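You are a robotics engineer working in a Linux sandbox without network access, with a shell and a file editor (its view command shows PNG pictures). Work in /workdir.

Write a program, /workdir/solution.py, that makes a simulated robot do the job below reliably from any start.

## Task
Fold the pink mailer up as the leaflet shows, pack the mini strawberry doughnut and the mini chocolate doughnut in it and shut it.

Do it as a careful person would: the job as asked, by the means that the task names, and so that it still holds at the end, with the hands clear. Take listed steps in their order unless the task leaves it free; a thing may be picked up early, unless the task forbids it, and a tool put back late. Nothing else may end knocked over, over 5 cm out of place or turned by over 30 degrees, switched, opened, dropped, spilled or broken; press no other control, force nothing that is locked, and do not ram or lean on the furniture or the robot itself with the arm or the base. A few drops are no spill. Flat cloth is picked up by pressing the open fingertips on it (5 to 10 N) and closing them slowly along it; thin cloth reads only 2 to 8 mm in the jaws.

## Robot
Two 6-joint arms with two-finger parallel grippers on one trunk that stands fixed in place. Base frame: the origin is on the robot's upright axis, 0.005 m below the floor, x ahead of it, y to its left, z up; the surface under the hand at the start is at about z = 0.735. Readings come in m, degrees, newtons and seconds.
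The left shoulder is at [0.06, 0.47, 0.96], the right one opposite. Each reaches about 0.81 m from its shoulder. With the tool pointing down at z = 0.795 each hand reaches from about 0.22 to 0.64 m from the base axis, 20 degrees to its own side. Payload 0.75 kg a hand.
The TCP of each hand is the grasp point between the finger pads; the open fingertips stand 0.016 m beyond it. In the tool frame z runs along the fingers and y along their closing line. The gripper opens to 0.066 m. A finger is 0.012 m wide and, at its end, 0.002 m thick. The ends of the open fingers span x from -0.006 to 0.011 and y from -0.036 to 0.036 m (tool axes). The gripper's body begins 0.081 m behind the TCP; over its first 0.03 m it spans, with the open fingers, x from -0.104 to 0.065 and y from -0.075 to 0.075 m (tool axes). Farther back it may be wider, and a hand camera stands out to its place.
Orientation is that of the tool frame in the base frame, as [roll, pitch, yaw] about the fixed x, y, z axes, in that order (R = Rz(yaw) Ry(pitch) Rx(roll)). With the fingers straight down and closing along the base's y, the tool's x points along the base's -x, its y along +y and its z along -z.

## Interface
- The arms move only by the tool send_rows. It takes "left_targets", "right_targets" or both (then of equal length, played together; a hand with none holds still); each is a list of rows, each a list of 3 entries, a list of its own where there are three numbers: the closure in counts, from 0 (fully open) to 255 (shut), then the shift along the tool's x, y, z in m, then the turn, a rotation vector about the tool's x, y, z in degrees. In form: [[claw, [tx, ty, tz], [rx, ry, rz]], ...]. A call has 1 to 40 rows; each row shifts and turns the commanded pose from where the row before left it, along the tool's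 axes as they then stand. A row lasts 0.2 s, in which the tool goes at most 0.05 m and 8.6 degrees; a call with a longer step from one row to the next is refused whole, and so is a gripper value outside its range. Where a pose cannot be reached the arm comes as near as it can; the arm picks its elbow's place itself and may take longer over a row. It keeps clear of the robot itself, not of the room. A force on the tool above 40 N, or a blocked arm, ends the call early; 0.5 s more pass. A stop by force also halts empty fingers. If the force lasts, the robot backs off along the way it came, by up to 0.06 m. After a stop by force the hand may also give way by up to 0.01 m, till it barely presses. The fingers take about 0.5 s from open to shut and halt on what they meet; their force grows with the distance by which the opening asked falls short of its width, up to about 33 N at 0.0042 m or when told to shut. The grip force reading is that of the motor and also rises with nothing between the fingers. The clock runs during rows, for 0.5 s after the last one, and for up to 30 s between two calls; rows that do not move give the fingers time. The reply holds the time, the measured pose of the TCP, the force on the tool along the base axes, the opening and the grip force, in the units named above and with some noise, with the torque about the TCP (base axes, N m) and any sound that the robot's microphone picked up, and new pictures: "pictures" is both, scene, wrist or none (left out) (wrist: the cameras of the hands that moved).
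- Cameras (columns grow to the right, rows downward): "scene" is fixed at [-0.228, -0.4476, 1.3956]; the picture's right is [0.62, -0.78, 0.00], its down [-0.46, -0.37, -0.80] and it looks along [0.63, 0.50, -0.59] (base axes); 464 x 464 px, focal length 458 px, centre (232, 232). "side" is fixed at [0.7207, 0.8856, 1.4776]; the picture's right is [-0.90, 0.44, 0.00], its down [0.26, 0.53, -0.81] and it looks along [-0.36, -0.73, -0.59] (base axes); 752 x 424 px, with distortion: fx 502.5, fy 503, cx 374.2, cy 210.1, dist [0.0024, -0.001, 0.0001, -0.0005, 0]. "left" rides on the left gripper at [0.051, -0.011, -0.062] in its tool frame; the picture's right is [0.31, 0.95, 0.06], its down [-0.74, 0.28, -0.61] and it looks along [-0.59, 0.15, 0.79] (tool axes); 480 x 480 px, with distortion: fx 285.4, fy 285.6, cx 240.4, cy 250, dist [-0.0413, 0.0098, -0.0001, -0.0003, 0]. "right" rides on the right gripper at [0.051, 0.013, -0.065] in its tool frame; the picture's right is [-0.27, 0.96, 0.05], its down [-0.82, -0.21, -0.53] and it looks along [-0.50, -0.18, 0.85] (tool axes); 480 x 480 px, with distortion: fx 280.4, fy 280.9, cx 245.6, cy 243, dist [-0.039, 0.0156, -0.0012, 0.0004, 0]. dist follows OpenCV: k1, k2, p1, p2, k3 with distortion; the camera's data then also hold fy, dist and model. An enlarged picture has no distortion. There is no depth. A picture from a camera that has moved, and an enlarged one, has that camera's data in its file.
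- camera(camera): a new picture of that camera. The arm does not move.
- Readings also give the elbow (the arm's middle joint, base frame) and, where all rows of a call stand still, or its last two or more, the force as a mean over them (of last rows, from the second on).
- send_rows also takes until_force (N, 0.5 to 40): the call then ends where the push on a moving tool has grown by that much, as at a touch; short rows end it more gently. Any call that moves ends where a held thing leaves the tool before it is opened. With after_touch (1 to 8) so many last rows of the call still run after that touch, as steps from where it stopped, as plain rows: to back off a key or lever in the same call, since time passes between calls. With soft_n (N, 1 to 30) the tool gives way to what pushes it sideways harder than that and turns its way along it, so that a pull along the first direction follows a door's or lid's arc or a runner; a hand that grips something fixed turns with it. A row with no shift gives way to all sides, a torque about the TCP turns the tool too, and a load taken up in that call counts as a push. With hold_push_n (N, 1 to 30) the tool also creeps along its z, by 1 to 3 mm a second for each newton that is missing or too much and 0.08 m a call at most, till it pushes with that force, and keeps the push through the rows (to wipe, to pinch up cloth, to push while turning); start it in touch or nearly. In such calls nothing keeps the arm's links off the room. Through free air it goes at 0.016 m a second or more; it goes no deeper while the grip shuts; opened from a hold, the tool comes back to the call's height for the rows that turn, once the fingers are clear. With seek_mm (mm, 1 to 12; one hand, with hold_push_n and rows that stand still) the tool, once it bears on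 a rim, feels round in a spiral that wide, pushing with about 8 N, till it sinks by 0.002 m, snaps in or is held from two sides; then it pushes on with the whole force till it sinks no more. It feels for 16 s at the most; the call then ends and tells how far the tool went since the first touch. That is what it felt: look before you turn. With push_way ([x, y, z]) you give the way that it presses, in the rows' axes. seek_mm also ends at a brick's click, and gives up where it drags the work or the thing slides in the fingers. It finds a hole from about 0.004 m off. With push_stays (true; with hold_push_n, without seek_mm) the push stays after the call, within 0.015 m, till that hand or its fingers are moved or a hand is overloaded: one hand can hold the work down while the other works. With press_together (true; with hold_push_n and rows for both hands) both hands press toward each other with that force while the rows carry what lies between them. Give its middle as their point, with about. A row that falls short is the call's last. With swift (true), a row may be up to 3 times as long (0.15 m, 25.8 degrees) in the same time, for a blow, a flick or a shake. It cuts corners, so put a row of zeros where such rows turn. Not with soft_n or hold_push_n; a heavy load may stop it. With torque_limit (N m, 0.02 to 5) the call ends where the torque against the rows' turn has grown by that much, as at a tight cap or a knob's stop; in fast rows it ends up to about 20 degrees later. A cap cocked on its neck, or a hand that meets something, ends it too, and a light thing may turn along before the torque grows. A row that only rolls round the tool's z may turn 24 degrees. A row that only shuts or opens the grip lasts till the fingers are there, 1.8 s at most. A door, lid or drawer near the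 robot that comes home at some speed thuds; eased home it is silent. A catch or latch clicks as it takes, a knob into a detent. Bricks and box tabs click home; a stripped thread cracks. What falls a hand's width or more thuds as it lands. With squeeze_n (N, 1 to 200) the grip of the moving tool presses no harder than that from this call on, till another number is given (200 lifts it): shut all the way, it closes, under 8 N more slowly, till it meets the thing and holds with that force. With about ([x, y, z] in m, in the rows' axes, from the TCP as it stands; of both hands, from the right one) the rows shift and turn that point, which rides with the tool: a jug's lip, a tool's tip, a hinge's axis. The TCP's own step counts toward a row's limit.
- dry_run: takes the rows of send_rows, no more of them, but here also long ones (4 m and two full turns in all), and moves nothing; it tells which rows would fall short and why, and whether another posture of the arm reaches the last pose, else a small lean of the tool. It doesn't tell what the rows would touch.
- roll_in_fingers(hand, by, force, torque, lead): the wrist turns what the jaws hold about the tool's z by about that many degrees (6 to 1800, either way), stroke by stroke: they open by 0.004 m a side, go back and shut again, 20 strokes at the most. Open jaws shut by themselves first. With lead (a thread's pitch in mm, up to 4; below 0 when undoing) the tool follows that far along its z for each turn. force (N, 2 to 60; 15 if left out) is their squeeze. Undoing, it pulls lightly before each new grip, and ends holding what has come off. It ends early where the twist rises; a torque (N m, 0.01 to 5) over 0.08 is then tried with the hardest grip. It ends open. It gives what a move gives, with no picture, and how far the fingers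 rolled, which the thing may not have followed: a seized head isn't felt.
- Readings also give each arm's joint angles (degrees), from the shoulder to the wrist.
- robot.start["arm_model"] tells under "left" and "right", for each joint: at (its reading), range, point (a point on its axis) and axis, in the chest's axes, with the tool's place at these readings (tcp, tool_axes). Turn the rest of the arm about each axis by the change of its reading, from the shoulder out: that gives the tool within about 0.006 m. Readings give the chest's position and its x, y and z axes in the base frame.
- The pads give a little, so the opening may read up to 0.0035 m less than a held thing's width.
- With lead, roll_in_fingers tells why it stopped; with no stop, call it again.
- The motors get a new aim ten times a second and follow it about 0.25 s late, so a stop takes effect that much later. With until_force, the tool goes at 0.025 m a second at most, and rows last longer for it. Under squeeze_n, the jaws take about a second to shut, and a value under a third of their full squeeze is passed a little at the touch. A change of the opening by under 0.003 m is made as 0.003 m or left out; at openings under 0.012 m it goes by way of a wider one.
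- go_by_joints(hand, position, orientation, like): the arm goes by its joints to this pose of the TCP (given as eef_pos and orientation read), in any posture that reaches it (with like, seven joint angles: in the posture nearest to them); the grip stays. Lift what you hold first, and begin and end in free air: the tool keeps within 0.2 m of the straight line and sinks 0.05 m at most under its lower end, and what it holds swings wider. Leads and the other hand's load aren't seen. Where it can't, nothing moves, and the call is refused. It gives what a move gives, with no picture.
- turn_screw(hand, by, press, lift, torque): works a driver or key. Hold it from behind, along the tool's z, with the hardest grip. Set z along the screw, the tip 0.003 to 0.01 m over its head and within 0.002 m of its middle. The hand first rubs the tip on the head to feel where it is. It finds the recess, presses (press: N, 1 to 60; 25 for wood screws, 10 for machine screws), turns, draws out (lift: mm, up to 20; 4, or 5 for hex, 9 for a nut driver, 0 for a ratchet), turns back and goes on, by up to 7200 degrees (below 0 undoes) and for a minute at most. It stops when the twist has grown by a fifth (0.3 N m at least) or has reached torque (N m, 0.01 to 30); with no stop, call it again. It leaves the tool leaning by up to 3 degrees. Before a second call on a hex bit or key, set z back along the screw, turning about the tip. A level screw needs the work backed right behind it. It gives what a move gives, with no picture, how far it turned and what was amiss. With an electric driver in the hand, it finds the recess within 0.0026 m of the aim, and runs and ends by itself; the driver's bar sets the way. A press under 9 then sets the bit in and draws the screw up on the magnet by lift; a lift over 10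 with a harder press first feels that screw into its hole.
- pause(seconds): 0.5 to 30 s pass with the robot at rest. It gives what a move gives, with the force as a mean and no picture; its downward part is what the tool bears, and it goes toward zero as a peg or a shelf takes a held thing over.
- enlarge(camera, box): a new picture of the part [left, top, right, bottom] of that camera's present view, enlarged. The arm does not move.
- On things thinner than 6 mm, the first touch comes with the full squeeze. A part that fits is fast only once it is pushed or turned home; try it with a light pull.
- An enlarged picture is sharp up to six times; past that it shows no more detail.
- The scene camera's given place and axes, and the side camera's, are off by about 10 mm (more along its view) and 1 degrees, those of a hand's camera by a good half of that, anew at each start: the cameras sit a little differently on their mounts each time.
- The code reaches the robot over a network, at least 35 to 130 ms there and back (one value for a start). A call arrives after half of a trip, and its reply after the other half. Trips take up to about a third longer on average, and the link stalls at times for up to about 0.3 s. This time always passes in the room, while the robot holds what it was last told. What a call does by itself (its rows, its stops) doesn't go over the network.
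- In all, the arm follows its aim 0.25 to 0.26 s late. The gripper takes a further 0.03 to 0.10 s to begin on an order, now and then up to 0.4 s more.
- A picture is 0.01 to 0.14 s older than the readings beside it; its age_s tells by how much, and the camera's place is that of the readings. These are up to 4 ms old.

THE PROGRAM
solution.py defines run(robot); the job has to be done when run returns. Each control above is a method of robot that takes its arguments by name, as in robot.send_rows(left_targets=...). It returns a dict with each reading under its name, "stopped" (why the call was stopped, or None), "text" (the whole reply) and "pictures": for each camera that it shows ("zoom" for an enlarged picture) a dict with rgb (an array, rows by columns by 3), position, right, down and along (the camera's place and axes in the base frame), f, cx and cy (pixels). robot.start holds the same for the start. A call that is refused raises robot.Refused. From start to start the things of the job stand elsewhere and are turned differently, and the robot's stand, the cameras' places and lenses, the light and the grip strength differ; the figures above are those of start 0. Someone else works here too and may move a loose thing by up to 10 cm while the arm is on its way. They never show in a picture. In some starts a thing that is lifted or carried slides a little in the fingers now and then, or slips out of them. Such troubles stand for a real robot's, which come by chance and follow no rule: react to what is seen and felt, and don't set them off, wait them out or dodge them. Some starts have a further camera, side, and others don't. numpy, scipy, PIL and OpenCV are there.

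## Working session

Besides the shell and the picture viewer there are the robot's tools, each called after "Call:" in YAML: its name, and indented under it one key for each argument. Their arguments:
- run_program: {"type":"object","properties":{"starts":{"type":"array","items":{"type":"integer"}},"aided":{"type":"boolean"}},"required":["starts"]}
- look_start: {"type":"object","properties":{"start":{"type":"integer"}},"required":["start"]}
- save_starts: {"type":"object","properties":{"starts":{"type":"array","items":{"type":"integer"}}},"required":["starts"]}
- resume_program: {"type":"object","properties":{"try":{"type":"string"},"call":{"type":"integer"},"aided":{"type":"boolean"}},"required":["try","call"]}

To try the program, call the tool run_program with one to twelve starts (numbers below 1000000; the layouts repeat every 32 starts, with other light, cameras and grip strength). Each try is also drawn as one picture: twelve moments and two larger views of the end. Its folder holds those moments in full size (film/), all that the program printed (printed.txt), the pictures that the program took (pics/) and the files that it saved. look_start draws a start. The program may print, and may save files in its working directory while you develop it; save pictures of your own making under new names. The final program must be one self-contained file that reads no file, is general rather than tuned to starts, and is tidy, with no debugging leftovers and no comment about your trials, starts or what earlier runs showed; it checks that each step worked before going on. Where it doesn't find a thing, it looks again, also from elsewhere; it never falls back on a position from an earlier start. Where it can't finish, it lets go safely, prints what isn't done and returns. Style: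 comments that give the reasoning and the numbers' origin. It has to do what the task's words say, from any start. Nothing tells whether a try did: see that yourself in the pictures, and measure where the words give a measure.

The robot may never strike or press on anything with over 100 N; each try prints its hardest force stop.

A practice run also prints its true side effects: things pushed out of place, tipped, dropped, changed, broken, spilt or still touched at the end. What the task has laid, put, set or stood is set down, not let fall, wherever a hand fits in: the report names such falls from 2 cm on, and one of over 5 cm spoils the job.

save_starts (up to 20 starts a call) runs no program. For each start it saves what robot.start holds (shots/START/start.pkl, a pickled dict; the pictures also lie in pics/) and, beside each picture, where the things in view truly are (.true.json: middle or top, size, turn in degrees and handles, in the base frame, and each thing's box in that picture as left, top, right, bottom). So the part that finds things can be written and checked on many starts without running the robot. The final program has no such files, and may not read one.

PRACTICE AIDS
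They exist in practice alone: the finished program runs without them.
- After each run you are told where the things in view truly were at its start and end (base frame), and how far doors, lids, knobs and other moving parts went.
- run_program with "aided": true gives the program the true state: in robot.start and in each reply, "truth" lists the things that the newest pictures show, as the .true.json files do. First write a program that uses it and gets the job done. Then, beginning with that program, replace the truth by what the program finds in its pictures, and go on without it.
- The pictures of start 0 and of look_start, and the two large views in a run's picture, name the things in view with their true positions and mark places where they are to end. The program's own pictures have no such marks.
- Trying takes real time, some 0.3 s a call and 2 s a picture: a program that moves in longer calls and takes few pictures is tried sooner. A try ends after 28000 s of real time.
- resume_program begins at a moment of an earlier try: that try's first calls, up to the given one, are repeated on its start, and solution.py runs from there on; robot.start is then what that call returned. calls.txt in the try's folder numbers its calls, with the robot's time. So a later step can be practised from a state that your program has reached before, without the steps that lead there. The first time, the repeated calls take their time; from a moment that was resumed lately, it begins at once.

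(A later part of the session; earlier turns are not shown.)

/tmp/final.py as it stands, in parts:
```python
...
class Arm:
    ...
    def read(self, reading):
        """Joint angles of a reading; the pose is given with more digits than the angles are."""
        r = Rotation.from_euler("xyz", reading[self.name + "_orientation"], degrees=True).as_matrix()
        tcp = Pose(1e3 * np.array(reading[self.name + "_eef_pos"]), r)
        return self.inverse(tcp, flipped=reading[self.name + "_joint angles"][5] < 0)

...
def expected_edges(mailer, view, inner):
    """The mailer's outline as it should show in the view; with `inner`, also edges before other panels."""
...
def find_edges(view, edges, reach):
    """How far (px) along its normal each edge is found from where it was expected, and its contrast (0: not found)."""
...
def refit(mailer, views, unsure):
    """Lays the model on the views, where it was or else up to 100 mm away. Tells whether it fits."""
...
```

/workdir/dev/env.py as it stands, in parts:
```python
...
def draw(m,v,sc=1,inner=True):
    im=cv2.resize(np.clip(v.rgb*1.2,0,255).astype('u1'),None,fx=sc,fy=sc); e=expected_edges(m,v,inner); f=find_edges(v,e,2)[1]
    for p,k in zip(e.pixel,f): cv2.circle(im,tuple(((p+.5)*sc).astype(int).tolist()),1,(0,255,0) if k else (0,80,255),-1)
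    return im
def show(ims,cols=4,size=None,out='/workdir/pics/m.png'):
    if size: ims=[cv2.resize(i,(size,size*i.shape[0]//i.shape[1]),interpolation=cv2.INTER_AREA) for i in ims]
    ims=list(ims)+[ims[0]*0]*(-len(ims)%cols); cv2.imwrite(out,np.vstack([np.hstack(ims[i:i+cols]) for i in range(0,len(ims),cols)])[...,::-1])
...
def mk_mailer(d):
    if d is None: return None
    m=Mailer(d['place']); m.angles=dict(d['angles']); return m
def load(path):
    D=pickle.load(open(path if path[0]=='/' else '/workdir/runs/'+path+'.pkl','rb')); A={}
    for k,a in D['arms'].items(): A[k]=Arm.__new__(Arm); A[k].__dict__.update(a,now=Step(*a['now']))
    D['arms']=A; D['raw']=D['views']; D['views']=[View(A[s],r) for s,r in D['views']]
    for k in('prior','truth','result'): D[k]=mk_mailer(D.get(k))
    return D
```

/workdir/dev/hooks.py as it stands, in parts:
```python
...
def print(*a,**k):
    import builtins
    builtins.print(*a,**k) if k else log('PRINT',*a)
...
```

```bash
cd /workdir && cat dev/v.py; cat src/d_sight.py; OMP_NUM_THREADS=1 python3 - <<'E'
exec(open('dev/env.py').read())
ims=[]
for p in ('073_start49/see_0678','073_start64/see_0761'):
    D=load(p)
    for v in D['views'][:3]: ims.append(draw(D['prior'],v))
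show(ims,3)
E
```

```text
exec(open('/workdir/dev/env.py').read())
# v.py run which(truth/result/prior/none) n n n
run=sorted(glob.glob('/workdir/runs/%s*'%sys.argv[1]))[-1]; ims=[]
for n in sys.argv[3:]:
    D=load(glob.glob('%s/*_%04d.pkl'%(run,int(n)))[0])
    for v in D['views'][:2]:
        im=draw(D[sys.argv[2]],v) if sys.argv[2]!='none' else np.clip(v.rgb*1.2,0,255).astype('u1'); cv2.putText(im,n,(5,25),0,.8,(255,255,0),2); ims.append(im)
show(ims,min(len(ims),4 if len(ims)!=6 else 3),400 if len(ims)>2 else 480)


# ---------------------------------------------------------------- seeing

DARK = 48  # the robot is darker than this in every channel
# Colours are sorted into cells by the logarithms of red over green, of blue over green, and of green.
COLOUR_CELLS, FIRST_CELL, CELL_SIZE = (40, 40, 26), vec(-0.4, -1, 2.5), vec(0.04, 0.04, 0.125)


def sample(image, pixels, outside=0.0):
    """The image's values at an array (1-D or 2-D) of pixel positions."""
    grid = np.asarray(pixels, np.float32)
    values = cv2.remap(image, grid.reshape(-1, grid.shape[-2], 2), None, cv2.INTER_LINEAR, borderValue=outside)
    return values.reshape(grid.shape[:-1] + image.shape[2:])


def shades(rgb):
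    red, green, blue = np.moveaxis(np.log(rgb), -1, 0)
    return np.stack([red - green, blue - green, green], -1)


def colour_bins(rgb):
    cells = ((shades(rgb) - FIRST_CELL) / CELL_SIZE).astype(int)
    return np.ravel_multi_index(np.moveaxis(cells, -1, 0), COLOUR_CELLS, mode="clip")


class View:
    """One picture of a hand camera."""

    def __init__(self, arm, reply):
        picture = reply["pictures"][arm.name]
        self.arm, self.q = arm, arm.read(reply)
        axes = np.column_stack([picture[k] for k in ("right", "down", "along")])
        self.mount = arm.tcp(self.q).inverse() * Pose(1e3 * np.array(picture["position"]), axes)
        self.nudge = np.zeros(6)  # lets the view be matched on its own while the arm's errors are unknown
        self.focal = vec(picture["f"], picture.get("fy", picture["f"]))
        self.centre = vec(picture["cx"], picture["cy"]) - 0.5
        self.distortion = picture.get("dist", np.zeros(5))[:4]
        self.rgb = cv2.GaussianBlur(picture["rgb"].astype(np.float32), (0, 0), 0.8) + 4
        # Cut edges of the card are dark too, but thinner than any part of the robot.
        dark = cv2.morphologyEx((self.rgb.max(2) < DARK).astype(np.uint8), cv2.MORPH_OPEN, np.ones((5, 5)))
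        self.open = 1 - cv2.dilate(dark | self.plate(), np.ones((5, 5))).astype(np.float32)
        self.colours = colour_bins(self.rgb)
        self.pink = None if arm.palette is None else arm.palette[self.colours]

    def pose(self):
        return self.arm.true_tcp(self.q) * self.mount * small_motion(self.arm.camera_error + self.nudge)

    def plate(self):
        """The pixels that the robot's plate may hide, which is too light to be told by its colour."""
        camera, (rows, columns) = self.pose(), np.indices(self.rgb.shape[:2], np.float32)
        rays = np.dstack([(np.dstack([columns, rows]) - self.centre) / self.focal, np.ones_like(rows)]) @ camera.r.T
        run = rays[..., 0] / np.maximum(-rays[..., 2], 1e-3)
        ahead = np.minimum(*[run * max(camera.p[2] - z, 0) for z in (PLATE_LOW, PLATE_TOP)])
        return camera.p[0] + ahead < PLATE_FRONT + 12

    def project(self, points):
        return self.pixels(self.pose().inverse()(points))

    def pixels(self, seen):
        """Pixel positions of points given in the camera's axes."""
        k1, k2, p1, p2 = self.distortion
        x, y = (np.clip(seen[..., i] / np.maximum(seen[..., 2], 1), -20, 20) for i in (0, 1))
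        rr = np.minimum(x * x + y * y, 3)
        gain = 1 + k1 * rr + k2 * rr * rr + 2 * (p1 * y + p2 * x)
        return np.stack([x * gain + p2 * rr, y * gain + p1 * rr], -1) * self.focal + self.centre


def edge_samples():
    """Points every 4 mm along the panels' outlines: their panel, place and outward direction."""
    rows = []
    for k, panel in enumerate(PANELS.values()):
        corners = np.array(panel.outline, np.float32)
        sense = np.sign(cv2.contourArea(corners, oriented=True))
        for a, b in zip(corners, np.roll(corners, -1, 0)):
            count, (du, dv) = int(np.linalg.norm(b - a) / 4), sense * unit(b - a)
            rows += [(k, *(a + (b - a) * (i + 0.5) / count), 0, dv, -du, 0) for i in range(count)]
    rows = np.array(rows)
    return rows[:, 0].astype(int), rows[:, 1:4], rows[:, 4:]


def panel_chart():
    """For each square millimetre of the flat blank, the number of its panel."""
    chart = np.full((600, 600), -1, np.int32)
    for k, panel in enumerate(PANELS.values()):
        cv2.fillPoly(chart, [np.rint(np.array(panel.outline) + 300).astype(np.int32)], k)
    return chart.T


EDGE_PANEL, EDGE_POINT, EDGE_OUT = edge_samples()
CHART = panel_chart()
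Edges = namedtuple("Edges", "panel point pixel normal")


def panels_seen(mailer, view):
    """The panels' turns and shifts in the camera's axes, as arrays."""
    camera = view.pose().inverse()
    poses = mailer.panel_poses().values()
    return camera.r @ np.array([pose.r for pose in poses]), camera([pose.p for pose in poses])


def placed(turns, shifts, panel, point):
    return np.einsum("nij,nj->ni", turns[panel], point) + shifts[panel]


def first_hit(turns, eyes, faces, rays):
    """The number of the panel that each ray meets first, or -1."""
    local = rays @ turns
    depth = (faces - eyes[:, 2])[:, None] / (local[..., 2] + 1e-9)
    cell = np.clip(eyes[:, None, :2] + depth[..., None] * local[..., :2] + 300.5, 0, 599).astype(int)
    met = (CHART[cell[..., 0], cell[..., 1]] == np.arange(len(turns))[:, None]) & (depth > 0)
    return np.where(met.any(0), np.where(met, depth, np.inf).argmin(0), -1)


def expected_edges(mailer, view, inner):
    """The mailer's outline as it should show in the view; with `inner`, also edges before other panels."""
    turns, shifts = panels_seen(mailer, view)
    eyes = -np.einsum("nji,nj->ni", turns, shifts)
    faces = CARD * (eyes[:, 2] > CARD / 2)
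    point = EDGE_POINT + faces[EDGE_PANEL, None] * Z
    seen = placed(turns, shifts, EDGE_PANEL, point)
    pixel = view.pixels(seen)
    along, out = (view.pixels(placed(turns, shifts, EDGE_PANEL, point + step)) - pixel
                  for step in (np.cross(Z, EDGE_OUT), EDGE_OUT))
    normal = along[:, ::-1] * (1, -1) / (np.linalg.norm(along, axis=1)[:, None] + 1e-9)
    normal *= np.sign((normal * out).sum(1))[:, None]
    rays, aside = seen / np.maximum(seen[:, 2:], 1), np.pad(normal / view.focal, ((0, 0), (0, 1)))
    shows = first_hit(turns, eyes, faces, rays - 3 * aside) == EDGE_PANEL
    beyond = first_hit(turns, eyes, faces, rays + 4 * aside)
    flush = np.abs((turns[beyond, :, 2] * turns[EDGE_PANEL, :, 2]).sum(1)) > 0.9
    shows &= (beyond < 0) | (inner & ~flush)
    shows &= (seen[:, 2] > 40) & (sample(view.open, pixel) > 0.99)
    return Edges(EDGE_PANEL[shows], point[shows], pixel[shows], normal[shows])


def find_edges(view, edges, reach):
    """How far (px) along its normal each edge is found from where it was expected, and its contrast (0: not found)."""
    if not len(edges.panel):
        return np.zeros((2, 0))
    step = 0.25 if reach < 6 else 1.0
    offsets = np.arange(-reach - 3, reach + 3.01, step)
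    line = edges.pixel[:, None] + edges.normal[:, None] * offsets[:, None]
    if reach < 6:
        rgb = sample(view.rgb, line)
        slope = np.linalg.norm(gaussian_filter1d(rgb, 0.7 / step, axis=1, order=1), axis=2) / step
        strength = slope / (np.linalg.norm(rgb, axis=2).max(1)[:, None] + 1)
        by_card = sum(sample(view.pink, line + beside * edges.normal[:, None]) for beside in (-2.5, 2.5)) > 0.3
    else:
        strength = -gaussian_filter1d(sample(view.pink, line), 2, axis=1, order=1) / 3
        by_card = True
    peak = (strength >= np.roll(strength, 1, 1)) & (strength >= np.roll(strength, -1, 1)) & (strength > 0.03)
    merit = strength * (1 - 0.4 * np.abs(offsets) / reach) * (peak & by_card & (np.abs(offsets) <= reach))
    found, contrast = offsets[merit.argmax(1)], merit.max(1)
    for beside in (-3, 3):
        contrast *= sample(view.open, edges.pixel + edges.normal * (found + beside)[:, None]) > 0.99
    return found, contrast


def match(mailer, view, reach):
    """The edges that are found, with the pixels at which they are."""
    edges = expected_edges(mailer, view, inner=reach < 6)
    found, contrast = find_edges(view, edges, reach)
    edges = edges._replace(pixel=edges.pixel + edges.normal * found[:, None])
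    return Edges(*(column[contrast > 0] for column in edges))


def misfit(mailer, view, edges):
    seen = placed(*panels_seen(mailer, view), edges.panel, edges.point)
    return ((view.pixels(seen) - edges.pixel) * edges.normal).sum(1)


def support(mailer, views):
    """The share of the expected outline that is found where it should be."""
    contrast = np.concatenate([find_edges(view, expected_edges(mailer, view, False), 2)[1] for view in views])
    return (contrast > 0).sum() / (len(contrast) + 10)


def scan(mailer, views, name, expected):
    """Sets a crease to the angle at which the edges off its line show best, preferring the expected angle a little.

    A contrast of 0.1 is a clear edge; grain and print give about a third of that by chance.
    """
    def evidence(angle):
        mailer.angles[name], total = angle, -abs(angle - expected) / 6
        for view in views:
            edges = expected_edges(mailer, view, True)
            off_line = np.abs((edges.point - (*panel.pivot, 0)) @ np.cross(panel.axis, Z)) > 1
            total += (np.minimum(find_edges(view, edges, 2)[1] / 0.1, 1) - 0.35) @ off_line
        return total

    panel = PANELS[name]
    mailer.angles[name] = max([mailer.angles[name], *np.arange(-6.0, 120, 3)], key=evidence)


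class Unknown:
    """An entry of an array or a dict that a fit may change, and by about how much."""

    def __init__(self, holder, key, spread):
        self.holder, self.key, self.spread, self.expected = holder, key, spread, holder[key]

    def add(self, change):
        self.holder[self.key] += change * self.spread

    def stray(self):
        return (self.holder[self.key] - self.expected) / self.spread


def unknowns(array, *spreads):
    return [Unknown(array, i, spread) for i, spread in enumerate(spreads) if spread]


def adjust(mailer, matches, free, noise, rounds=3):
    """Robust Gauss-Newton steps that lay the model on the matched edges; `noise` is in pixels."""
    def errors():
        return np.concatenate([misfit(mailer, view, edges) for view, edges in matches.items()]) / noise

    for _ in range(rounds):
        error, columns = errors(), []
        for unknown in free:
            unknown.add(1e-3)
            columns.append((errors() - error) / 1e-3)
            unknown.add(-1e-3)
        slopes, stray = np.array(columns), vec(*[unknown.stray() for unknown in free])
        change = np.zeros(len(free))
        for _ in range(8):
            # Neighbouring samples err alike, so each counts for a fifth.
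            weighted = slopes * 0.2 / (1 + (error + change @ slopes)**2)
            change = -np.linalg.solve(weighted @ slopes.T + np.eye(len(free)), weighted @ error + stray)
        for unknown, amount in zip(free, change):
            unknown.add(amount)


def fit(mailer, views, free, reaches):
    """Matches and adjusts in turn, each time looking less far from the model's edges."""
    for reach in reaches:
        matches = {view: match(mailer, view, reach) for view in views}
        adjust(mailer, matches, free, reach / 5, rounds=1)
    return matches


def covers(mailer, views, shrink=1):
    """For each view the mask of the pixels that the model covers, made smaller by `shrink`."""
    poses = mailer.panel_poses()
    corners = [poses[name]([(u, v, CARD / 2) for u, v in panel.outline]) for name, panel in PANELS.items()]
    ends, corners = np.cumsum([len(c) for c in corners])[:-1], np.vstack(corners)
    for view in views:
        mask = np.zeros(view.open[::shrink, ::shrink].shape, np.uint8)
        for polygon in np.split((16 / shrink * view.project(corners)).astype(np.int32), ends):
            cv2.fillPoly(mask, [polygon], 1, shift=4)
        yield view, mask


def overlap(mailer, views):
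    """How many more pink pixels than others the model covers, at a quarter of the resolution."""
    return sum((mask * (2 * view.pink[::4, ::4] - 1) * view.open[::4, ::4]).sum()
               for view, mask in covers(mailer, views, 4))


def set_palette(views, palette):
    views[0].arm.palette = palette.astype(np.float32)
    for view in views:
        view.pink = view.arm.palette[view.colours]


def guess_palette(views):
    """A first idea of the mailer's colours in one camera's pictures, whatever their colour cast.

    The brightest of the near greys is the leaflet's paper. The card is a good half as bright
    in green, and has 30 % more red and 9 % more blue to it.
    """
    def near(colours, wanted, hue, darker):
        return (np.linalg.norm((colours - wanted)[:, :2], axis=1) < hue) & (colours[:, 2] > wanted[2] - darker)

    def typical(colours, guess):
        return np.median(np.vstack([colours, guess]), axis=0)

    colours, grey = shades(np.vstack([view.rgb[view.open > 0] for view in views])), vec(0.02, -0.09, 5)
    greys = colours[near(colours, grey, 0.22, 1.2)]
    card = typical(greys[np.argsort(greys[:, 2])[-len(colours) // 25:]], grey) + (0.26, 0.085, -0.42)
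    for hue in (0.1, 0.06):
        card = typical(colours[near(colours, card, hue, 0.3)], card)
    cells = FIRST_CELL + CELL_SIZE * (np.argwhere(np.ones(COLOUR_CELLS)) + 0.5)
    set_palette(views, near(cells, card, 0.12, 0.8))


def learn_palette(mailer, views):
    """Learns from one camera's views of the flat blank which colours are the mailer's."""
    card, room = np.zeros((2, np.prod(COLOUR_CELLS)))
    margin = np.ones((25, 25))
    for view, mask in covers(mailer, views):
        lit = view.rgb[cv2.erode(mask, margin) * view.open > 0][None]
        # Panels that stand up later get less light, and show a deeper pink.
        for shade in np.linspace(-1.3, 0.1, 12):
            for depth in (0, 0.2, 0.4):
                shaded = lit * np.exp(shade * vec(1 - depth, 1, 1))
                card += np.bincount(colour_bins(shaded).ravel(), minlength=card.size) * np.exp(3 * shade) / 6
        room += np.bincount(view.colours[cv2.dilate(mask, margin) == 0], minlength=room.size)
    card, room = (gaussian_filter(counts.reshape(COLOUR_CELLS), (1, 1, 0.5)).ravel() for counts in (card, room))
    set_palette(views, card / (card + room + 1e-5 * card.sum() + 1e-9))


def climb(mailer, views, free):
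    """Changes one unknown at a time, in ever smaller steps, as long as the overlap grows."""
    best = overlap(mailer, views)
    for step in (1, 0.5, 0.25, 0.12):
        before = -np.inf
        while best > before:
            before = best
            for unknown in free:
                for change in (step, -step):
                    unknown.add(change)
                    score = overlap(mailer, views)
                    if score > best + 2:
                        best = score
                        break
                    unknown.add(-change)
    return best
```

View /workdir/pics/m.png

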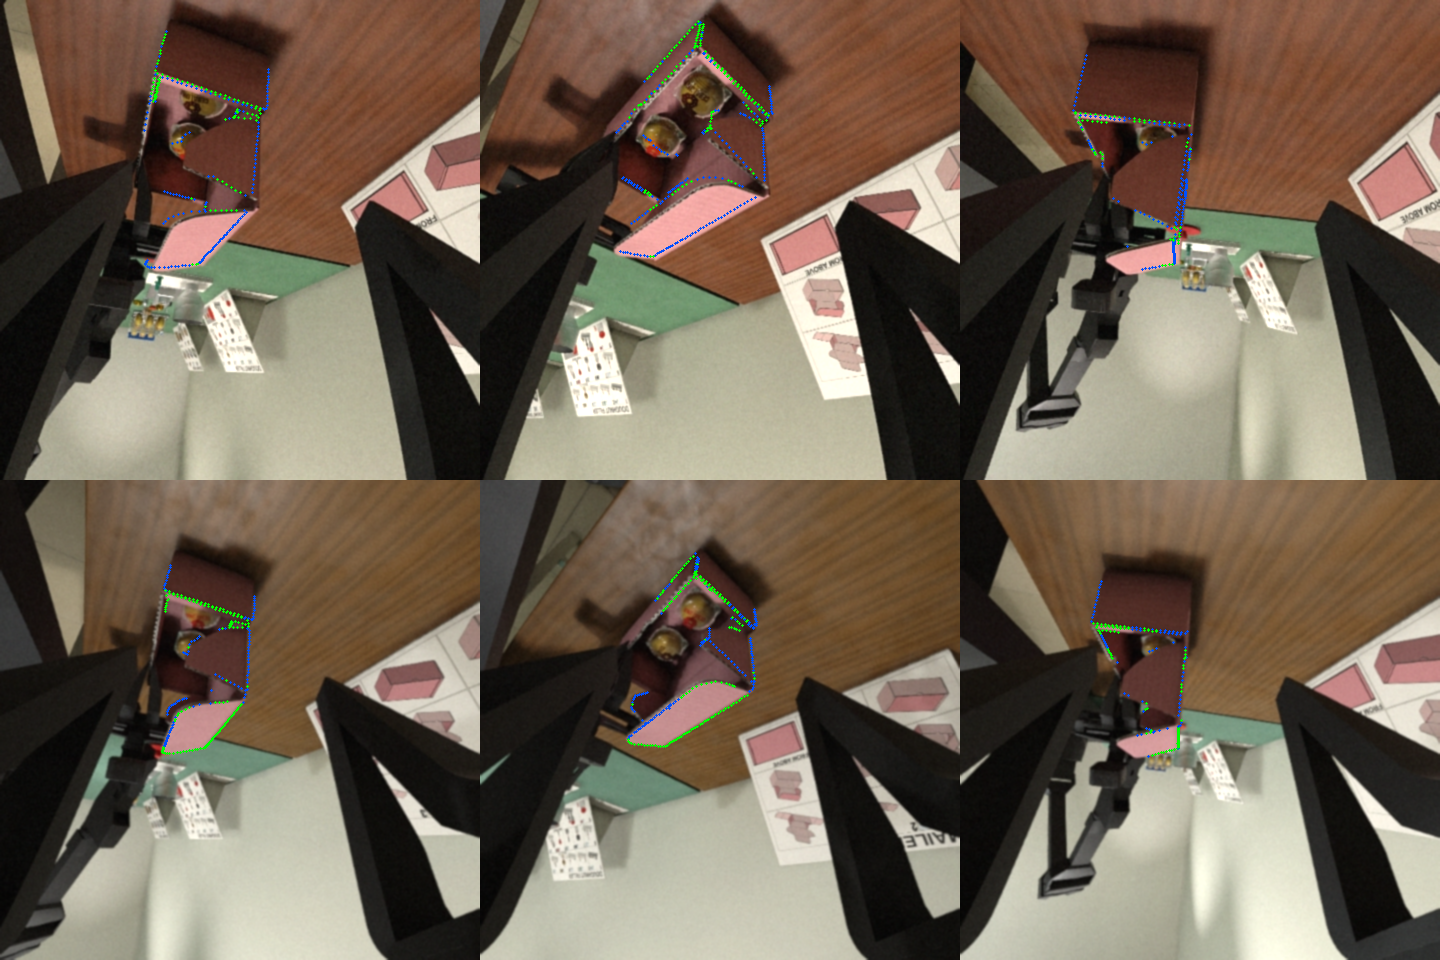

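```bash
cd /workdir && sed -n 1,110p src/e_find.py; cat dev/hooks.py | head -120
```

```text
# ---------------------------------------------------------------- finding the things

def pinkest_point(views, table):
    """The middle of the largest pink area on the table."""
    grid = table_grid((400, 0, table), (320, 600), 10)
    pink = cv2.GaussianBlur(from_above(views, grid, lambda view: view.pink), (0, 0), 7)
    return grid.reshape(-1, 3)[pink.argmax()]


def table_grid(centre, half, cell):
    xs, ys = (np.arange(-h, h + cell / 2, cell) for h in half)
    return np.stack(np.meshgrid(xs, ys, [0.0], indexing="ij"), -1)[:, :, 0] + centre


def from_above(views, grid, measure):
    """The mean over the views of an image that is made of each, at the grid's points; 0 where none sees them."""
    total, weight = 0, 1e-3
    for view in views:
        pixels = view.project(grid)
        shows = sample(view.open, pixels) > 0.99
        total, weight = total + shows * sample(measure(view), pixels), weight + shows
    return (total / weight).astype(np.float32)


def find_blank(views, table):
    """The flat blank, to a centimetre or two."""
    for arm in dict.fromkeys(view.arm for view in views):
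        guess_palette([view for view in views if view.arm is arm])
    middle, tries = pinkest_point(views, table), []
    # The robot's plate may hide the near part of the blank, so it is also looked for 90 mm nearer.
    for yaw, nearer in product(range(-150, 181, 30), (0, 90)):
        mailer = Mailer((*middle - nearer * X - turn(Z, yaw) @ BLANK_MIDDLE, yaw))
        tries.append((climb(mailer, views, unknowns(mailer.place, 30, 30, 0, 12)), mailer))
    mailer = max(tries, key=lambda t: t[0])[1]
    mailer.place[3] = (mailer.place[3] + 180) % 360 - 180
    for view in views:
        align(mailer, view)
    if max(support(mailer, [view]) for view in views) < 0.5:
        raise Trouble("the flat blank is not found")
    return mailer


def align(mailer, view, reaches=(45, 35, 25, 15, 8, 4, 3)):
    """Nudges one view until the blank shows where it is thought to lie."""
    return fit(mailer, [view], unknowns(view.nudge, 15, 15, 15, 4, 4, 4), reaches)


def calibrate(mailer, views):
    """Finds the arms' errors and the blank's place from views of it; tells how many served each arm at least.

    The spreads follow the robot's description: the hands lie some mm and 2 to 6 degrees from
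    where they are read, their cameras about 5 mm and half a degree from where they are given.
    """
    arms, matches = dict.fromkeys(view.arm for view in views), {}
    for view in views:
        align(mailer, view)
    for arm in arms:
        learn_palette(mailer, [view for view in views if view.arm is arm])
    for view in views:
        found = align(mailer, view, (25, 15, 8, 4, 3))
        if support(mailer, [view]) > 0.7:
            matches.update(found)
        view.nudge[:] = 0
    sightings = min(sum(view.arm is arm for view in matches) for arm in arms)
    if sightings < 4:
        raise Trouble("the flat blank is not seen well enough")
    free = unknowns(mailer.place, 30, 30, 15, 10)
    for arm in arms:
        for errors, spreads in ((arm.q_error, np.radians([0.7, 0.7, 0.7, 2, 1.3, 2])), (arm.base_error, (3, 3, 3)),
                                (arm.camera_error, (4, 4, 8, 0.4, 0.4, 0.4))):
            errors[:] = 0
            free += unknowns(errors, *spreads)
    for noise in (10, 2, 0.5):
        adjust(mailer, matches, free, noise, rounds=2)
    # One place explains all the views only if nobody has moved the blank between them.
    if sum(np.median(np.abs(misfit(mailer, view, edges))) > 1.5 for view, edges in matches.items()) > 2:
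        raise Trouble("the views of the blank do not agree")
    for arm in arms:
        learn_palette(mailer, [view for view in matches if view.arm is arm])
    return sightings


def refit(mailer, views, unsure):
    """Lays the model on the views, where it was or else up to 100 mm away. Tells whether it fits."""
    def settle(shift, spread):
        trial = Mailer(mailer.place + (*shift, 0, 0))
        trial.angles.update(mailer.angles)
        loose = unknowns(trial.place, spread, spread, 0, spread / 3) + [Unknown(trial.angles, k, 20) for k in unsure]
        firm = [Unknown(trial.angles, k, 3) for k in PANELS if k != "floor" and k not in unsure]
        firm += unknowns(trial.rock, 0, 0, 0.75, 1.5, 1.5)
        climb(trial, views, loose)
        fit(trial, views, loose + firm, (14, 10, 7, 4, 3))
        for name in unsure:
            scan(trial, views, name, mailer.angles[name])
        fit(trial, views, loose + firm, (4, 3, 2))
        return support(trial, views), trial

    tries = [settle((0, 0), 10)]
    if tries[0][0] < 0.6:
        tries += [settle(80 * turn(Z, angle)[:2, 0], 30) for angle in range(0, 360, 60)]
    share, best = max(tries, key=lambda t: t[0])
    refit.share = share
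    if share < 0.5:
        return False
    mailer.place[:] = best.place
    mailer.angles.update(best.angles)
    return True



# ================= DEV HOOKS
import pickle, traceback, copy
np.set_printoptions(suppress=True,linewidth=200,precision=1,legacy='1.25')
TN={'front wall':'front','back wall':'back','lid':'lid','tuck flap':'flap'}
for _a,_s in(('left',1),('right',-1)):
    for _c,_d in(('front ear','front ear'),('back ear','back ear'),('outer wall','outer'),('wall top','top'),('inner wall','inner'),('lid wing','wing')): TN[_a+' '+_c]=(_d,_s)
def short(k): return k if isinstance(k,str) else 'LR'[k[1]<0]+{'front ear':'fe','back ear':'be','outer':'o','top':'t','inner':'i','wing':'w'}[k[0]]
_out=[]
def log(*a):
    if not _out: _out.append(open('log.txt','w'))
    print(*a,file=_out[0],flush=True)
def print(*a,**k):
    import builtins
    builtins.print(*a,**k) if k else log('PRINT',*a)
HBOX={'rail':((-27,23),(-75,75),(-127,-97)),'cam':((42,63),(-22,22),(-97,-77)),'brk':((-114,-62),(-25,25),(-160,-110)),'body':((-37,33),(-35,35),(-236,-127))}
def hand_cloud(w):
    P=[];N=[]
    for s in range(10,98,6):
        for a in(-1,0,1):
            for b in(-1,1):
                for t in(0,1): P.append((a*(5+.27*s),b*(w/2+t*min(2+.37*s,28)),-s)); N.append('fing%d'%s)
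    for n,B in HBOX.items():
        g=np.stack(np.meshgrid(*[np.linspace(a,b,2+int(abs(b-a)/10)) for a,b in B]),-1).reshape(-1,3); P+=list(g); N+=[n]*len(g)
    return np.array(P,float),np.array(N)
def card_dist(m,P):
    out={}
    for n,T in m.panel_poses().items():
        L=T.inverse()(P); O=np.array(PANELS[n].outline,float); A=O[None]; D=np.roll(O,-1,0)[None]-A; d=L[:,None,:2]-A
        t=np.clip((d*D).sum(2)/(D*D).sum(2),0,1); e=np.linalg.norm(d-t[...,None]*D,axis=2).min(1)
        with np.errstate(all='ignore'): ins=(((d[...,1]<0)!=(d[...,1]<D[...,1]))&(d[...,0]<D[...,0]*d[...,1]/D[...,1])).sum(1)%2==1
        out[n]=np.hypot(e*~ins,L[:,2]-1.35)
    return out
class Proxy:
    def __init__(s,robot,n=0): s.r=robot; s.n=n; s.start=robot.start; s.Refused=robot.Refused; s.T={}; s.fresh=set(); s.take(robot.start)
    def take(s,r):
        for t in r.get('truth') or []: s.T[t['name']]=t; s.fresh.add(t['name'])
    def __getattr__(s,k):
        f=getattr(s.r,k)
        def g(**kw):
            r=f(**kw); s.n+=1
            if k in('send_rows','go_by_joints'): s.fresh=set()
            if r.get('pictures'): s.take(r)
            ex=[l for l in r['text'].split('\n') if l and not l.startswith(('t:','left_','right_','chest','left joints','right joints','stops so far'))] if k=='send_rows' else []
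            if ex: log('  >>#%d'%s.n,' / '.join(ex)[:200])
            return r
        return g
def true_state(px,m):
    T=px.T; b=T['pink mailer']; A=[(0,0)];B=[b['centre'][:2]]
    for n,k in TN.items():
        t=T.get('pink mailer '+n)
        if t and 'pink mailer '+n in px.fresh: m.angles[k]=t['now']
    z=Mailer((0,0,0,0)); z.angles=m.angles; PP=z.panel_poses(); A=[];B=[]
    for n,k in TN.items():
        if 'pink mailer '+n in px.fresh and (isinstance(k,str) or k[0] in('outer','top','inner')): A.append(PP[k]((*PANELS[k].pivot,1.35))[:2]); B.append(T['pink mailer '+n]['pivot'][:2])
    if 'pink mailer' in px.fresh: A.append((0,0)); B.append(b['centre'][:2])
    A=np.array(A);B=np.array(B)*1e3; y0=b['yaw']+90
    x=least_squares(lambda x:np.r_[(A@turn(Z,x[2])[:2,:2].T+x[:2]-B).ravel(),(x[2]-y0)*('pink mailer' in px.fresh)],[*m.place[:2],y0]).x
    m.place[[0,1,3]]=x
def fmt(m,px=None,prev=None):
    return '(%.1f %.1f %.1f)'%tuple(m.place[[0,1,3]])+(' tilt%d'%px.T['pink mailer']['tilt'] if px and px.T['pink mailer']['tilt'] else '')+' '+' '.join('%s=%.0f'%(short(k),v) for k,v in m.angles.items() if abs(v-(prev[k] if prev else 0))>=1.5)
def cp(m): n=Mailer(m.place); n.angles=dict(m.angles); return n
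def pack_view(v): return (v.arm.side,v.raw)
class Dev:
    """mixin: logs truth beside vision, saves views"""
    RESCUE=False; QUIET=False
    def mock(s): return s.rig.robot.mock
    def aided(s): return not s.mock() and bool(s.rig.robot.T)
    def truth(s):
        px=s.rig.robot
        if not hasattr(s,'tm'): s.tm=Mailer(s.mailer.place); s.shown=dict.fromkeys(PANELS,0.); s.gauge=None
        for c in s.fixed:
            if sum('pink' in n for n in px.fresh)<17: px.camera(camera=c)
        if sum('pink' in n for n in px.fresh)>=3: true_state(px,s.tm)
        if s.gauge is None: s.gauge=(s.mailer.place.copy(),s.tm.place.copy())
        m=cp(s.tm); G=frame_at(s.gauge[0])*frame_at(s.gauge[1]).inverse(); m.place=vec(*G(m.place[:3]),m.place[3]+s.gauge[0][3]-s.gauge[1][3]); return m
    def note(s,tag,*hands,zoom=None):
        if s.mock(): return
        px=s.rig.robot; H=['e%s w%.1f'%((h.measured().p-h.pose().p).round(),h.width()) for h in hands]
        if not s.aided() or s.QUIET: return log(' %s#%d'%(tag,px.n),*H)
        m=s.truth(); log(' %s#%d'%(tag,px.n),*H,'|',fmt(m,px,s.shown))
        s.shown.update({k:v for k,v in m.angles.items() if abs(v-s.shown[k])>=1.5})
        if zoom: s.zoom(*([] if zoom==1 else zoom))
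    def zoom(s,cams=('scene','side'),at=(0,0,60),hw=190):
        for cn in cams:
            if cn not in s.fixed or s.mock(): continue
            cam=s.fixed[cn]; d=s.mailer.frame()(at)/1e3-cam['position']; z=d@cam['along']
            c=np.array([d@cam['right']/z*cam['f']+cam['cx'],d@cam['down']/z*cam['f']+cam['cy']]); w=hw/1e3/z*cam['f']; H,W=cam['rgb'].shape[:2]
            s.rig.robot.enlarge(camera=cn,box=[max(0,c[0]-w),max(0,c[1]-w),min(W,c[0]+w),min(H,c[1]+w)])
    def picture(s,arm):
        r={**s.rig.reading,**s.rig.robot.camera(camera=arm.name)}; v=View(arm,r); s.taken.append((arm.side,r)); return v
    def dump(s,kind,**kw):
        arms={k:dict(a.__dict__,now=tuple(a.now)) for k,a in s.rig.arms.items()}; L=s.rig.leaflet
        pickle.dump(dict(kw,arms=arms,views=s.taken,leaflet=L and L.__dict__,result=s.mailer and s.mailer.__dict__,at_work=[a.side for a in s.at_work]),open('%s_%04d.pkl'%(kind,s.rig.robot.n),'wb')); s.taken=[]
    def find_and_calibrate(s,*a):
        try: r=super().find_and_calibrate(*a)
        finally: s.dump('cal')
        L=s.rig.leaflet; log('cal',s.mailer.place,'leaflet',L and (L.p.round(),np.degrees(np.arctan2(L.r[1,0],L.r[0,0])).round()))
        if s.aided(): s.truth()
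        return r
    def look_at_doughnut(s,near):
        d=super().look_at_doughnut(near); s.dump('nut',near=near,found=d and tuple(d)); log('nut',near[:2].round(),d and np.r_[d.p[:2],d.yaw].round()); return d
    def nut_truth(s):
        G=frame_at(s.gauge[0])*frame_at(s.gauge[1]).inverse(); px=s.rig.robot
        return [G((1e3*t['centre'][0],1e3*t['centre'][1],s.mailer.place[2])) for n,t in px.T.items() if 'dough' in n]
    def doughnut_under(s,hand,near):
        if s.mock(): return Doughnut(near,0)
        d=super().doughnut_under(hand,near); s.dump('under',near=near,found=d and tuple(d)); log('under',d and (d.p-near)[:2])
        if s.aided() and s.RESCUE and min(np.linalg.norm(p-near) for p in s.nut_truth())<6: return Doughnut(near,0)
        return d
    def look_inside(s):
        if s.mock(): return s.packed+[Doughnut(s.mailer.frame()((0,s.last_v,0)),0)]
        r=super().look_inside(); F=s.mailer.frame().inverse(); T=[p for p in s.nut_truth() if (abs(F(p))[:2]<(47,90)).all()] if s.aided() else []
        s.dump('inside',found=[tuple(d) for d in r],nuts=T); log('inside',*[F(d.p)[:2].round() for d in r],'true',*[F(p)[:2].round() for p in T])
        return [Doughnut(p,0) for p in T] if s.aided() and s.RESCUE else r
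    def shove(s,v,g): log('shove',v,g); super().shove(v,g)
    def pack(s,d,v): s.last_v=v; return super().pack(d,v)
    def choose_place(s):
        super().choose_place(); log('place',s.place[:2],'side',s.side,'table',s.rig.table_sides[0],'flat',s.flat_place()[0].round())
```

```bash
cd /workdir && for r in runs/073_* runs/070_* runs/072_*; do echo -n "$(basename $r): "; grep -E '^[a-z_]+#[0-9]+ 0\.[0-6]' $r/log.txt | awk '{printf "%s %s; ",$1,$2}'; echo; done
cat > dev/rf.py <<'E'
exec(open('/workdir/dev/env.py').read())
def sup2(m,views):
    o=np.concatenate([find_edges(v, expected_edges(m, v, False), 2)[1] for v in views]); a=np.concatenate([find_edges(v, expected_edges(m, v, True), 2)[1] for v in views])
    return '%d/%d %d/%d'%((o>0).sum(),len(o),(a>0).sum(),len(a))
import builtins
ims=[]
_s=support
def support(m,views):
    r=_s(m,views); T.append((r,m)); return r
for p,un in (('073_start49/see_0678',[('wing',1)]),('073_start64/see_0761',[('wing',1)])):
    D=load(p)
    for n in (1,2,3):
        T=[]; m=mk_mailer(D['prior'].__dict__); refit(m,D['views'][:n],un)
        for r,t in T[:1]+[max(T,key=lambda t:t[0])]: print(p,n,round(r,2),t.place,{k:round(t.angles[k]) for k in ('lid','flap','back',('wing',1))},sup2(t,D['views'][:n]))
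    for v in D['views'][:3]: ims.append(draw(T[0][1],v,2)[0:600,150:750])
show(ims,3,480)
E
OMP_NUM_THREADS=1 python3 dev/rf.py
```

```text
073_start49: pack#599 0.67; hold_front#647 0.66; fold_flap#660 0.63; fold_wing#678 0.31; 
073_start53: shut_lid#619 0.68; 
073_start64: hold_front#743 0.58; fold_wing#761 0.45; shut_lid#776 0.61; shut_lid#791 0.52; 
073_start67: 
073_start73: 
073_start74: pack#617 0.68; 
073_start76: hold_front#567 0.66; fold_flap#580 0.62; fold_wing#592 0.58; 
073_start79: pack#526 0.69; hold_front#583 0.69; 
073_start80: 
073_start89: 
073_start90: 
073_start92: 
070_start33: pack#523 0.69; 
070_start38: hold_front#643 0.61; hold_front#685 0.65; 
070_start40: 
070_start45: fold_wing#592 0.65; 
070_start49: 
070_start50: 
070_start51: 
070_start53: 
070_start55: 
070_start56: 
070_start59: 
070_start62: pack#515 0.68; fold_wing#573 0.67; fold_flap#625 0.66; 
072_start38: shut_lid#677 0.63; 
073_start49/see_0678 1 0.39 [360.19 -35.18 733.04  -0.12] {'lid': 1, 'flap': 70, 'back': 89, ('wing', 1): 98} 82/198 89/296
073_start49/see_0678 1 0.4 [360.29 -36.4  733.04  -0.08] {'lid': -1, 'flap': 71, 'back': 89, ('wing', 1): 104} 82/197 89/294
073_start49/see_0678 2 0.4 [359.18   0.98 733.04   0.6 ] {'lid': 0, 'flap': 71, 'back': 88, ('wing', 1): 97} 146/352 224/677
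073_start49/see_0678 2 0.4 [359.18   0.98 733.04   0.6 ] {'lid': 0, 'flap': 71, 'back': 88, ('wing', 1): 97} 146/352 224/677
073_start49/see_0678 3 0.31 [358.99 -32.3  733.04  -0.65] {'lid': 0, 'flap': 71, 'back': 89, ('wing', 1): 97} 151/485 204/822
073_start49/see_0678 3 0.31 [358.99 -32.3  733.04  -0.65] {'lid': 0, 'flap': 71, 'back': 89, ('wing', 1): 97} 151/485 204/822
073_start64/see_0761 1 0.45 [357.62  -3.11 736.5    0.43] {'lid': 0, 'flap': 72, 'back': 88, ('wing', 1): 103} 71/147 152/251
073_start64/see_0761 1 0.45 [357.62  -3.11 736.5    0.43] {'lid': 0, 'flap': 72, 'back': 88, ('wing', 1): 103} 71/147 152/251
073_start64/see_0761 2 0.42 [359.35 -30.37 736.5   -0.36] {'lid': 2, 'flap': 72, 'back': 89, ('wing', 1): 80} 136/313 207/575
073_start64/see_0761 2 0.44 [359.32 -31.   736.5   -0.78] {'lid': 2, 'flap': 72, 'back': 89, ('wing', 1): 79} 142/312 208/572
073_start64/see_0761 3 0.45 [359.26 -30.11 736.5   -0.11] {'lid': 3, 'flap': 73, 'back': 89, ('wing', 1): 71} 215/468 289/782
073_start64/see_0761 3 0.45 [359.26 -30.11 736.5   -0.11] {'lid': 3, 'flap': 73, 'back': 89, ('wing', 1): 71} 215/468 289/782
```

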